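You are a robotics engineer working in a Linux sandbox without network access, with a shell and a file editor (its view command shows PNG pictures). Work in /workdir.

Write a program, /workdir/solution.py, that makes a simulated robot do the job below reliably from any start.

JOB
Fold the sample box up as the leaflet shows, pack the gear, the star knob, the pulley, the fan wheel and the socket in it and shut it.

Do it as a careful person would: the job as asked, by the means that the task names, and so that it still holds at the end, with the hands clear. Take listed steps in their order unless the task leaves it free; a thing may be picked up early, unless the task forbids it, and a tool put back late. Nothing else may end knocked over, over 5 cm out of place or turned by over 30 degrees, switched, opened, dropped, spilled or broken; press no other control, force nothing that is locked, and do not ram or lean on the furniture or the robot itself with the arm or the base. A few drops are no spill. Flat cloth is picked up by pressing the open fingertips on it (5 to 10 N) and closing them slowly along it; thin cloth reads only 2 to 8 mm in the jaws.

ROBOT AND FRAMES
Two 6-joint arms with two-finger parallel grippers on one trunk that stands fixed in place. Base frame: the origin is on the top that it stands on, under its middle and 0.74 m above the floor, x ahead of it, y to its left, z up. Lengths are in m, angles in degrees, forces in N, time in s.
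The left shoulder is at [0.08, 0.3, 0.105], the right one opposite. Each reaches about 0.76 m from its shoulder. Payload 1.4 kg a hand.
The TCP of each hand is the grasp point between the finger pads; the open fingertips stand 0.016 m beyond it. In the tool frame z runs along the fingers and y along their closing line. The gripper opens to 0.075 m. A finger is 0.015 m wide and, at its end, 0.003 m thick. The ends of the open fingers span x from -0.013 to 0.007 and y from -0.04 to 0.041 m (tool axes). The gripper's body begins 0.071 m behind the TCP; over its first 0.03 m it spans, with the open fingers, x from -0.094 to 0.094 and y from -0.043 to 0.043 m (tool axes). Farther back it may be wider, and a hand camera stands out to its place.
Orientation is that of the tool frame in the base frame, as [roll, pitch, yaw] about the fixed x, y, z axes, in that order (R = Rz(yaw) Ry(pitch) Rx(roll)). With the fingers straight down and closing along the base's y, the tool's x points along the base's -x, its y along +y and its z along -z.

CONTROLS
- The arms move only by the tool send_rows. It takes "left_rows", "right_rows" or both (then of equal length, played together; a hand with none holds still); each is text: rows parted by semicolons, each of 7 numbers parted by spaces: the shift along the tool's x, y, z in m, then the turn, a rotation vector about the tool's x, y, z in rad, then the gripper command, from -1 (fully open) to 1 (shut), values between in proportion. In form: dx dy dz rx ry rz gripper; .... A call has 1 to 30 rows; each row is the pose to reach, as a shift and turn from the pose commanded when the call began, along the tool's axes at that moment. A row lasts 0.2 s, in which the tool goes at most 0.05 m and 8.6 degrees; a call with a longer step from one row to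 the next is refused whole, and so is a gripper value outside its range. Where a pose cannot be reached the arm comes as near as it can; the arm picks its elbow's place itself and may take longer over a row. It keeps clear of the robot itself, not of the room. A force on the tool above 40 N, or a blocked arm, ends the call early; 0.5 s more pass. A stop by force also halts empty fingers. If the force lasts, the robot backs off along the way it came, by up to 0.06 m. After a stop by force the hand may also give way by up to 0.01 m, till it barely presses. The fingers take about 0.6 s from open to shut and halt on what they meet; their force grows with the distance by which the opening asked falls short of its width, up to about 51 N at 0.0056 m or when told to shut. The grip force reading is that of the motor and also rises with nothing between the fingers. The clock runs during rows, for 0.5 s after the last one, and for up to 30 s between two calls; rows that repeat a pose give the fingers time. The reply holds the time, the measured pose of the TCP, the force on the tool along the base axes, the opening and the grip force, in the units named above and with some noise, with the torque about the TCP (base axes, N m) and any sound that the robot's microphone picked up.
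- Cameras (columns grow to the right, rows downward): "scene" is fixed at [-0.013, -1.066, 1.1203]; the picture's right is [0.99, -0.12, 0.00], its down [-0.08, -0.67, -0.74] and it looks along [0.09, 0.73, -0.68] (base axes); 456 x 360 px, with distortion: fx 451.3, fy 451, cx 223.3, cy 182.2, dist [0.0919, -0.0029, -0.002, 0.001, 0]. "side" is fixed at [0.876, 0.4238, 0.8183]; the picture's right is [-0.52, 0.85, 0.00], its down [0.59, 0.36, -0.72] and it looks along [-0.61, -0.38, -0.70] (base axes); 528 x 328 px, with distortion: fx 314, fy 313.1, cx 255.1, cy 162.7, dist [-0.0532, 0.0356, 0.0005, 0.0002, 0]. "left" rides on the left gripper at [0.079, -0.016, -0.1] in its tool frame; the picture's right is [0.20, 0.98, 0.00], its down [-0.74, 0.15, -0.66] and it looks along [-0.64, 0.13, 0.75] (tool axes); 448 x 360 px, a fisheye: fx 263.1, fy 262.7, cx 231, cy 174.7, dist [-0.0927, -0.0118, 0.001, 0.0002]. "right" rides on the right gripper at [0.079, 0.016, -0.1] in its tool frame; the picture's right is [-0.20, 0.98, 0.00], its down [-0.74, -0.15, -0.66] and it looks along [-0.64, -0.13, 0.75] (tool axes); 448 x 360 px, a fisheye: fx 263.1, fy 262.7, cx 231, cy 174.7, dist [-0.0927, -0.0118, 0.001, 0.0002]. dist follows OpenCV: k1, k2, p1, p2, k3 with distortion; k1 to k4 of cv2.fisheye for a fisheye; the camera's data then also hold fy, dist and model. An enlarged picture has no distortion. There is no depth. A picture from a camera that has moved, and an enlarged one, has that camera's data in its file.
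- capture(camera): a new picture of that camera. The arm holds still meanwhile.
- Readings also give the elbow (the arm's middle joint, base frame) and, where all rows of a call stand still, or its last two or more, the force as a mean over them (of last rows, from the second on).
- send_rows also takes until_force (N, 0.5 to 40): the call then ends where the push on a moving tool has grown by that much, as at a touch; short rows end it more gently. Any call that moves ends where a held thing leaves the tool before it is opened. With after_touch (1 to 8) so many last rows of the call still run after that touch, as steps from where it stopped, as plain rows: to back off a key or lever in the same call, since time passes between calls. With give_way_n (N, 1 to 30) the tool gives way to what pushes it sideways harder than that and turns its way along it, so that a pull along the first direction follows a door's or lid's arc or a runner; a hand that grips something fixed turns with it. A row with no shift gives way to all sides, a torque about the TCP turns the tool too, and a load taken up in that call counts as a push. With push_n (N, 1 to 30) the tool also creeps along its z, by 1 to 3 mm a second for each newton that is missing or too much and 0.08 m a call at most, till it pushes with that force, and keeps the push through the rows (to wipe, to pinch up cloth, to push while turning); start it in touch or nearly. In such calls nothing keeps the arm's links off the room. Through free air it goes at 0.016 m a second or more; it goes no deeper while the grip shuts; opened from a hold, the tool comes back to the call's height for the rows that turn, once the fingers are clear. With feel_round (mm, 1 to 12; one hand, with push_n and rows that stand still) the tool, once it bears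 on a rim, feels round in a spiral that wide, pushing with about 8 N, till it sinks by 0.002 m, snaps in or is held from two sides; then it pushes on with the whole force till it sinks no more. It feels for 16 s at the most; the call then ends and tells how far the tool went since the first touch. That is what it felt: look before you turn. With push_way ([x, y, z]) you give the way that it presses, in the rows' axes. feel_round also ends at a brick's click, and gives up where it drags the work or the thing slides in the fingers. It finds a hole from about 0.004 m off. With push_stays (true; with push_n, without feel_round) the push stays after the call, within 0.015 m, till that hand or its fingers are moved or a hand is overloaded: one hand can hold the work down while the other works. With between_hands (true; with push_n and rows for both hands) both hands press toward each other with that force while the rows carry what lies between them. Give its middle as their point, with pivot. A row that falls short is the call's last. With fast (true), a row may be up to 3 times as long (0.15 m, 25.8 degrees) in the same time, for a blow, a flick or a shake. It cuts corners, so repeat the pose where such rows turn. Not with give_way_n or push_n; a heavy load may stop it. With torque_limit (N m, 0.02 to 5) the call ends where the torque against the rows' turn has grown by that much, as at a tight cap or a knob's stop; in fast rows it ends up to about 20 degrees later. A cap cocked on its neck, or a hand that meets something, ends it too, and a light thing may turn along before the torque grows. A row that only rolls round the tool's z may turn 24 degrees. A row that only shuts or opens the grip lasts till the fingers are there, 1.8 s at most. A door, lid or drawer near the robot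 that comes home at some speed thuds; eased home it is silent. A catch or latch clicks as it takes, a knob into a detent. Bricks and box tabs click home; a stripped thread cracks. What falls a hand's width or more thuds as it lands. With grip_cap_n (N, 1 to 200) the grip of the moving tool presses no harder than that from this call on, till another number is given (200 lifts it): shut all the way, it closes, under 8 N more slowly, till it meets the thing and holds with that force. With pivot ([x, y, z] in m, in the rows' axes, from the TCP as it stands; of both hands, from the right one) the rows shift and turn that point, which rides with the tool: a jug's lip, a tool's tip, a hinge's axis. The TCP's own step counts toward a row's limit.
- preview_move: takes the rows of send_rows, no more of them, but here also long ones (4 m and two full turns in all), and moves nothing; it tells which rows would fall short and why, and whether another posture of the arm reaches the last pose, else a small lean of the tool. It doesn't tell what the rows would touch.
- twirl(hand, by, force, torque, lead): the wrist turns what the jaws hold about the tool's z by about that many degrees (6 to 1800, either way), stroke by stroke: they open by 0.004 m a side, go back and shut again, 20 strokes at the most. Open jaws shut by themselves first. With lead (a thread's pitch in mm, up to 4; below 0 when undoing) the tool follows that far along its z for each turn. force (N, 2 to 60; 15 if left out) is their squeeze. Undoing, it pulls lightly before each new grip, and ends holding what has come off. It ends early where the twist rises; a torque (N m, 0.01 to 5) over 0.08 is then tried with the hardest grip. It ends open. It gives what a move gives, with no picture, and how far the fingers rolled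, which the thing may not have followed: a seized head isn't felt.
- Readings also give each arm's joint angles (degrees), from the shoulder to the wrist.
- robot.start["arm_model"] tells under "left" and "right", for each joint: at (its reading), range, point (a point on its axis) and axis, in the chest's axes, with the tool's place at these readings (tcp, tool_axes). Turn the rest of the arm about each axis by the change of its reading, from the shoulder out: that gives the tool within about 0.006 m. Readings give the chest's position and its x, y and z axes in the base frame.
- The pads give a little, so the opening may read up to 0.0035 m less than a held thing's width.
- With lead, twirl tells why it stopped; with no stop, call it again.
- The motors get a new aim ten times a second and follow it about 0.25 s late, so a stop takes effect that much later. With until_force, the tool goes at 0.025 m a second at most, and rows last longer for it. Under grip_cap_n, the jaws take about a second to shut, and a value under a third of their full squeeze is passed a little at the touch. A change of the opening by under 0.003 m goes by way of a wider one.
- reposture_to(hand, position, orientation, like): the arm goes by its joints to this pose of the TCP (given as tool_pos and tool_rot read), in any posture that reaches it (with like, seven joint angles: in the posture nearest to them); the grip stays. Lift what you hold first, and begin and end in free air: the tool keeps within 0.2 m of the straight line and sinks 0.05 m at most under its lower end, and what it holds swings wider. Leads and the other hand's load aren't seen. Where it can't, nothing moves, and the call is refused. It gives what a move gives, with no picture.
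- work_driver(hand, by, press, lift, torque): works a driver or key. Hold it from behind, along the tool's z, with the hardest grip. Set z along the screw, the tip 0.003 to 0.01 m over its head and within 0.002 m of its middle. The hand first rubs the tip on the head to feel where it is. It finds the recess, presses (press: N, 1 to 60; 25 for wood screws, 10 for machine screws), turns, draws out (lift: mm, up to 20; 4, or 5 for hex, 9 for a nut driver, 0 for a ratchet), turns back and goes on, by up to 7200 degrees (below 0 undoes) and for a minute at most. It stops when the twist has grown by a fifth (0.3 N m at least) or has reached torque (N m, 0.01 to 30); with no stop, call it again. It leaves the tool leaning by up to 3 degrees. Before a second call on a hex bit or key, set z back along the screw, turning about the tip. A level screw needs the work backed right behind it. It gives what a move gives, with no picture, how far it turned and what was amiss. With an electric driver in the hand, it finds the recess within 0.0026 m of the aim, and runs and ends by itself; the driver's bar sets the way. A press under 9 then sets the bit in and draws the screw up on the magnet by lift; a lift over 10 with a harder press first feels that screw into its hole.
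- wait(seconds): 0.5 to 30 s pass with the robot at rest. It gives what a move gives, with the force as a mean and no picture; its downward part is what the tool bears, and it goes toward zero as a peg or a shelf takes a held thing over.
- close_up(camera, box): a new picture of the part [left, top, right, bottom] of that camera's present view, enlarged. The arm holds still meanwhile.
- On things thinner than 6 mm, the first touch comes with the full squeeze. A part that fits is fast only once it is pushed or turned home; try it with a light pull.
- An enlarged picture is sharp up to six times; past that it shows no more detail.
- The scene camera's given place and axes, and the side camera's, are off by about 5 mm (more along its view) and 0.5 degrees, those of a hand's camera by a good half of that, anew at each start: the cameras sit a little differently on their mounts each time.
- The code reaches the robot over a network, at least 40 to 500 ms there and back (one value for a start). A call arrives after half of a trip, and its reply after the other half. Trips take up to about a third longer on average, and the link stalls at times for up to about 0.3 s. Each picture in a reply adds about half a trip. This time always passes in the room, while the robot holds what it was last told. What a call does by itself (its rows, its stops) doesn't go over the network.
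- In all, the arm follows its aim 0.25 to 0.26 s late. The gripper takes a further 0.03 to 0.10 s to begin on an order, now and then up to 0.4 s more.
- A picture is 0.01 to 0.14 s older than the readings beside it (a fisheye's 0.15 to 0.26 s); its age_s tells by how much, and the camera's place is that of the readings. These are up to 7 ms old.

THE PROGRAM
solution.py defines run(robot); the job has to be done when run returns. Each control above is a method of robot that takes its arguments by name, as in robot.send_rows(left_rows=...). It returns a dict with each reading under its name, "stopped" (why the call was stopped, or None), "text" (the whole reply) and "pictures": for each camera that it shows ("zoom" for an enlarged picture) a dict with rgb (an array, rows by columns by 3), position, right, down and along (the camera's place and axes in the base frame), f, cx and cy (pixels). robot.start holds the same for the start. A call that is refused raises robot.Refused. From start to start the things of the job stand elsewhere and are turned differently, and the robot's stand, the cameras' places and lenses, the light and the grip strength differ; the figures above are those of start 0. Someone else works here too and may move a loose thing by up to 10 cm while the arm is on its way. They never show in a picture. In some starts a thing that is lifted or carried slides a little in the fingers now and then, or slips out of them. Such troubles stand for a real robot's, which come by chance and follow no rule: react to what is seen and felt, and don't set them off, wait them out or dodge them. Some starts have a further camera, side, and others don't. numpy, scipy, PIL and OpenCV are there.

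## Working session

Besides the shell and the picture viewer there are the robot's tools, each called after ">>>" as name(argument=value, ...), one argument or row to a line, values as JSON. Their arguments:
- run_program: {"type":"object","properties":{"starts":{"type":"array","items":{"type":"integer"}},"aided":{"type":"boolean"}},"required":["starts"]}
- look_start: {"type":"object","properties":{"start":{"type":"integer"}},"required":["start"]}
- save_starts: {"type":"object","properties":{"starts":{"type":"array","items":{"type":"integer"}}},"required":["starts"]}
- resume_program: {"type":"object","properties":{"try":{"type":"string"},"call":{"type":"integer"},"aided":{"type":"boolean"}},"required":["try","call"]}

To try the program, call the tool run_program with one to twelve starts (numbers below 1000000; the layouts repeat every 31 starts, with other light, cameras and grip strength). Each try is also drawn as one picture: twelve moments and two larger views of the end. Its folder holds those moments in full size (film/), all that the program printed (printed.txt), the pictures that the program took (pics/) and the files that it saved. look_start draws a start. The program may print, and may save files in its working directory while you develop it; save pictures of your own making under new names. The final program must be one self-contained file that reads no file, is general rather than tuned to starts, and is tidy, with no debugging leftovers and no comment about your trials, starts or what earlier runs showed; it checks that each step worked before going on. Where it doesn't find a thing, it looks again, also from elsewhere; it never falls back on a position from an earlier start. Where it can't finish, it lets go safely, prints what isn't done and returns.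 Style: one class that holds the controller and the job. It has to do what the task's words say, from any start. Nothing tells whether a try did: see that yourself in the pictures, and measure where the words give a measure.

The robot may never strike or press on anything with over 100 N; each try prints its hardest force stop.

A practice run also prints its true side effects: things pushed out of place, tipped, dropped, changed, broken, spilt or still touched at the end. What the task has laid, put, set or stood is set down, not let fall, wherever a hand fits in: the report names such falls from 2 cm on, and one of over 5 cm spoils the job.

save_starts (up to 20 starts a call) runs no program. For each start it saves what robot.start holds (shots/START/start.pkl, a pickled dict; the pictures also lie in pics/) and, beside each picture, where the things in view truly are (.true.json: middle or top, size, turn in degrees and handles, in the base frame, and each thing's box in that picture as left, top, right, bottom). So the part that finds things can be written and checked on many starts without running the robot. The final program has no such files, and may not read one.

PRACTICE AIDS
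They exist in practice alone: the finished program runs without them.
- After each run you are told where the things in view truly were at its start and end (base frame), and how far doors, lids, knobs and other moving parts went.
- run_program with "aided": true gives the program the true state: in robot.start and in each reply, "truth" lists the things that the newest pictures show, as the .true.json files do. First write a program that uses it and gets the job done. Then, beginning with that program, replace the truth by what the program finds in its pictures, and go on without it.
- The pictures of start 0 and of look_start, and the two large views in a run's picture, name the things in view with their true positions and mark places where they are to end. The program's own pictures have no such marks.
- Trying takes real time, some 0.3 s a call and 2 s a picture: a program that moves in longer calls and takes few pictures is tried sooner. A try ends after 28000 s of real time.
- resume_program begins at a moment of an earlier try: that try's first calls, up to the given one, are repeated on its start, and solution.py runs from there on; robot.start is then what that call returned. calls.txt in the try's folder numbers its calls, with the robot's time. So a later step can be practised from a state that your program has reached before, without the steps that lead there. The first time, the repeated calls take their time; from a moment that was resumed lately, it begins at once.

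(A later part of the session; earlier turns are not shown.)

View /tmp/inside.png

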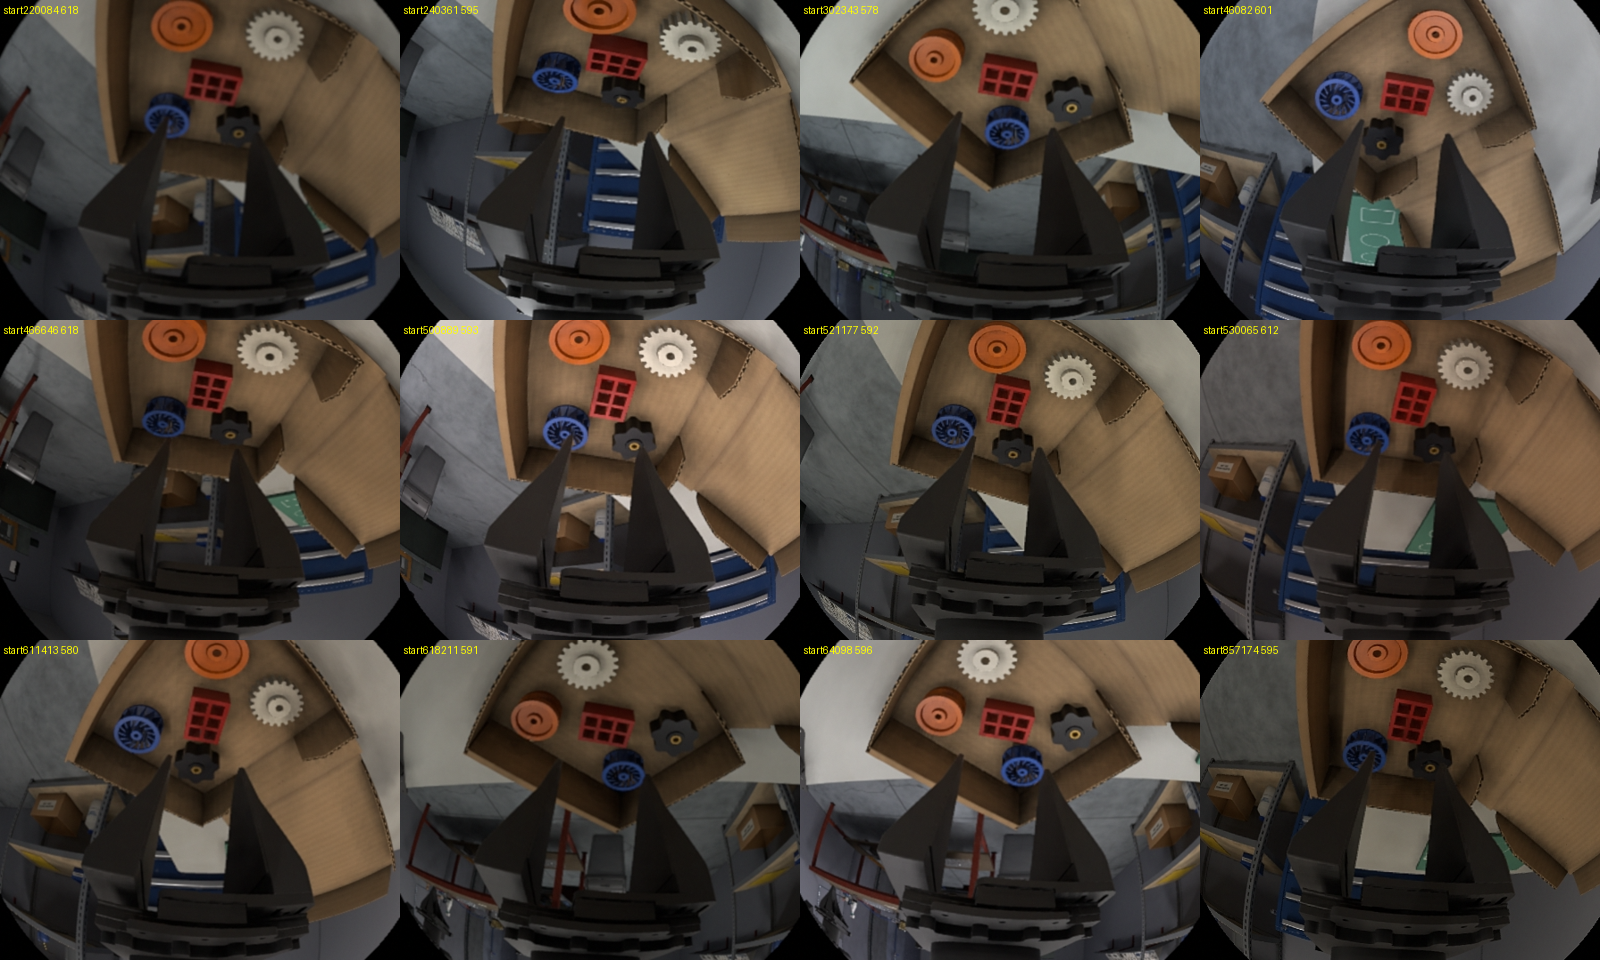

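View /tmp/shut.png

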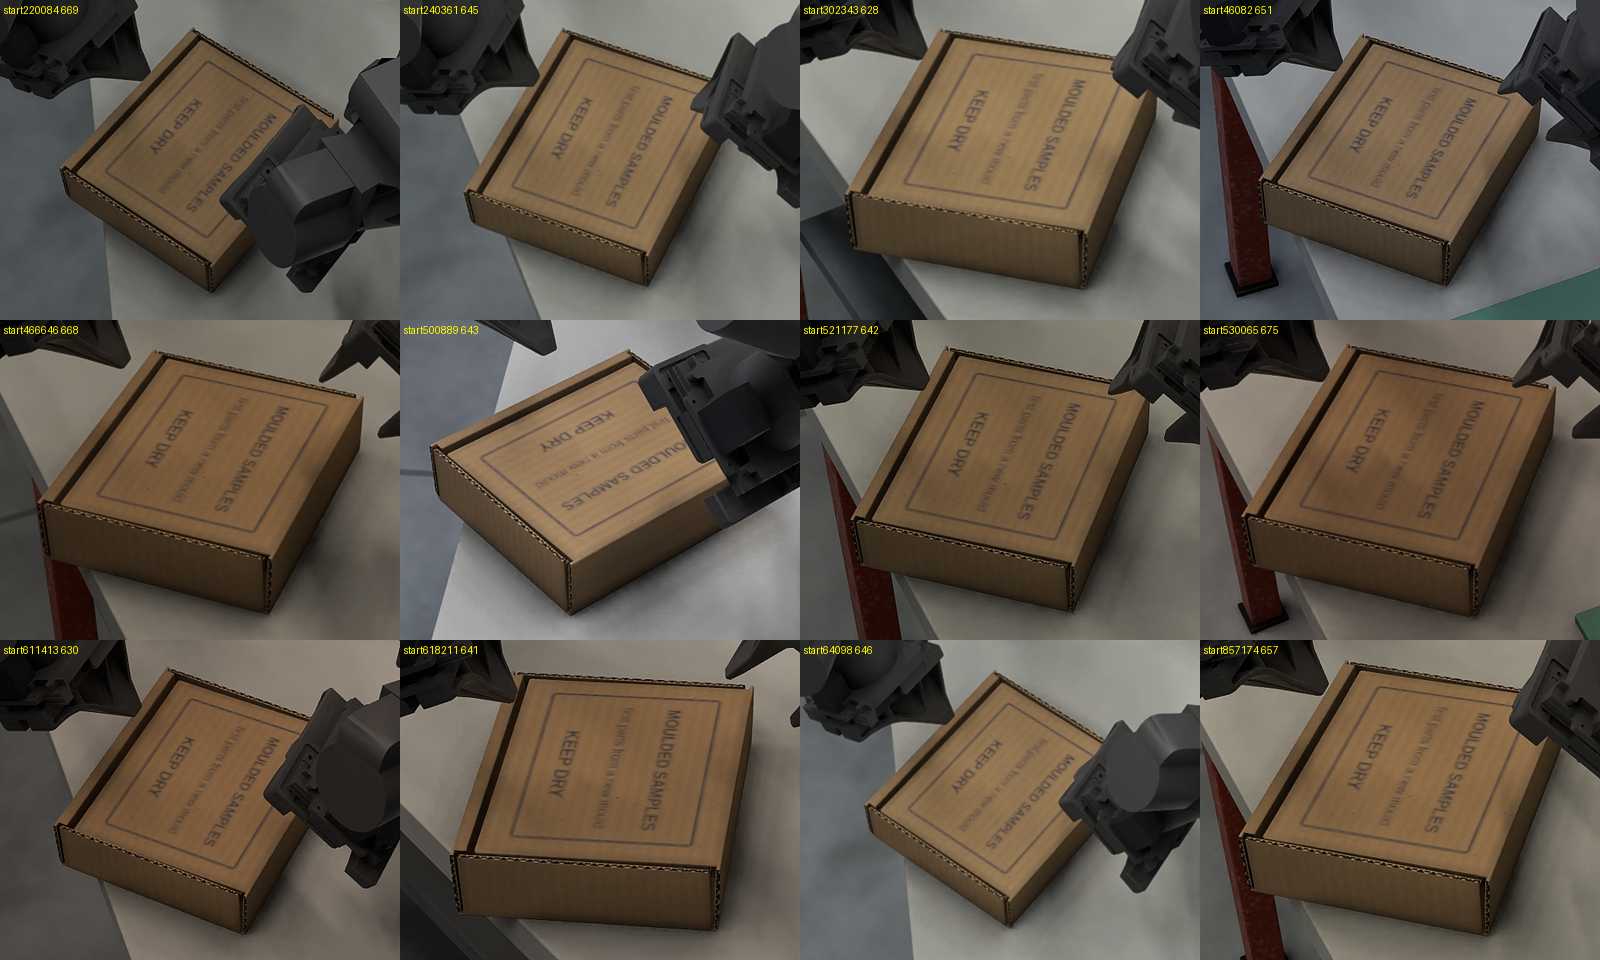

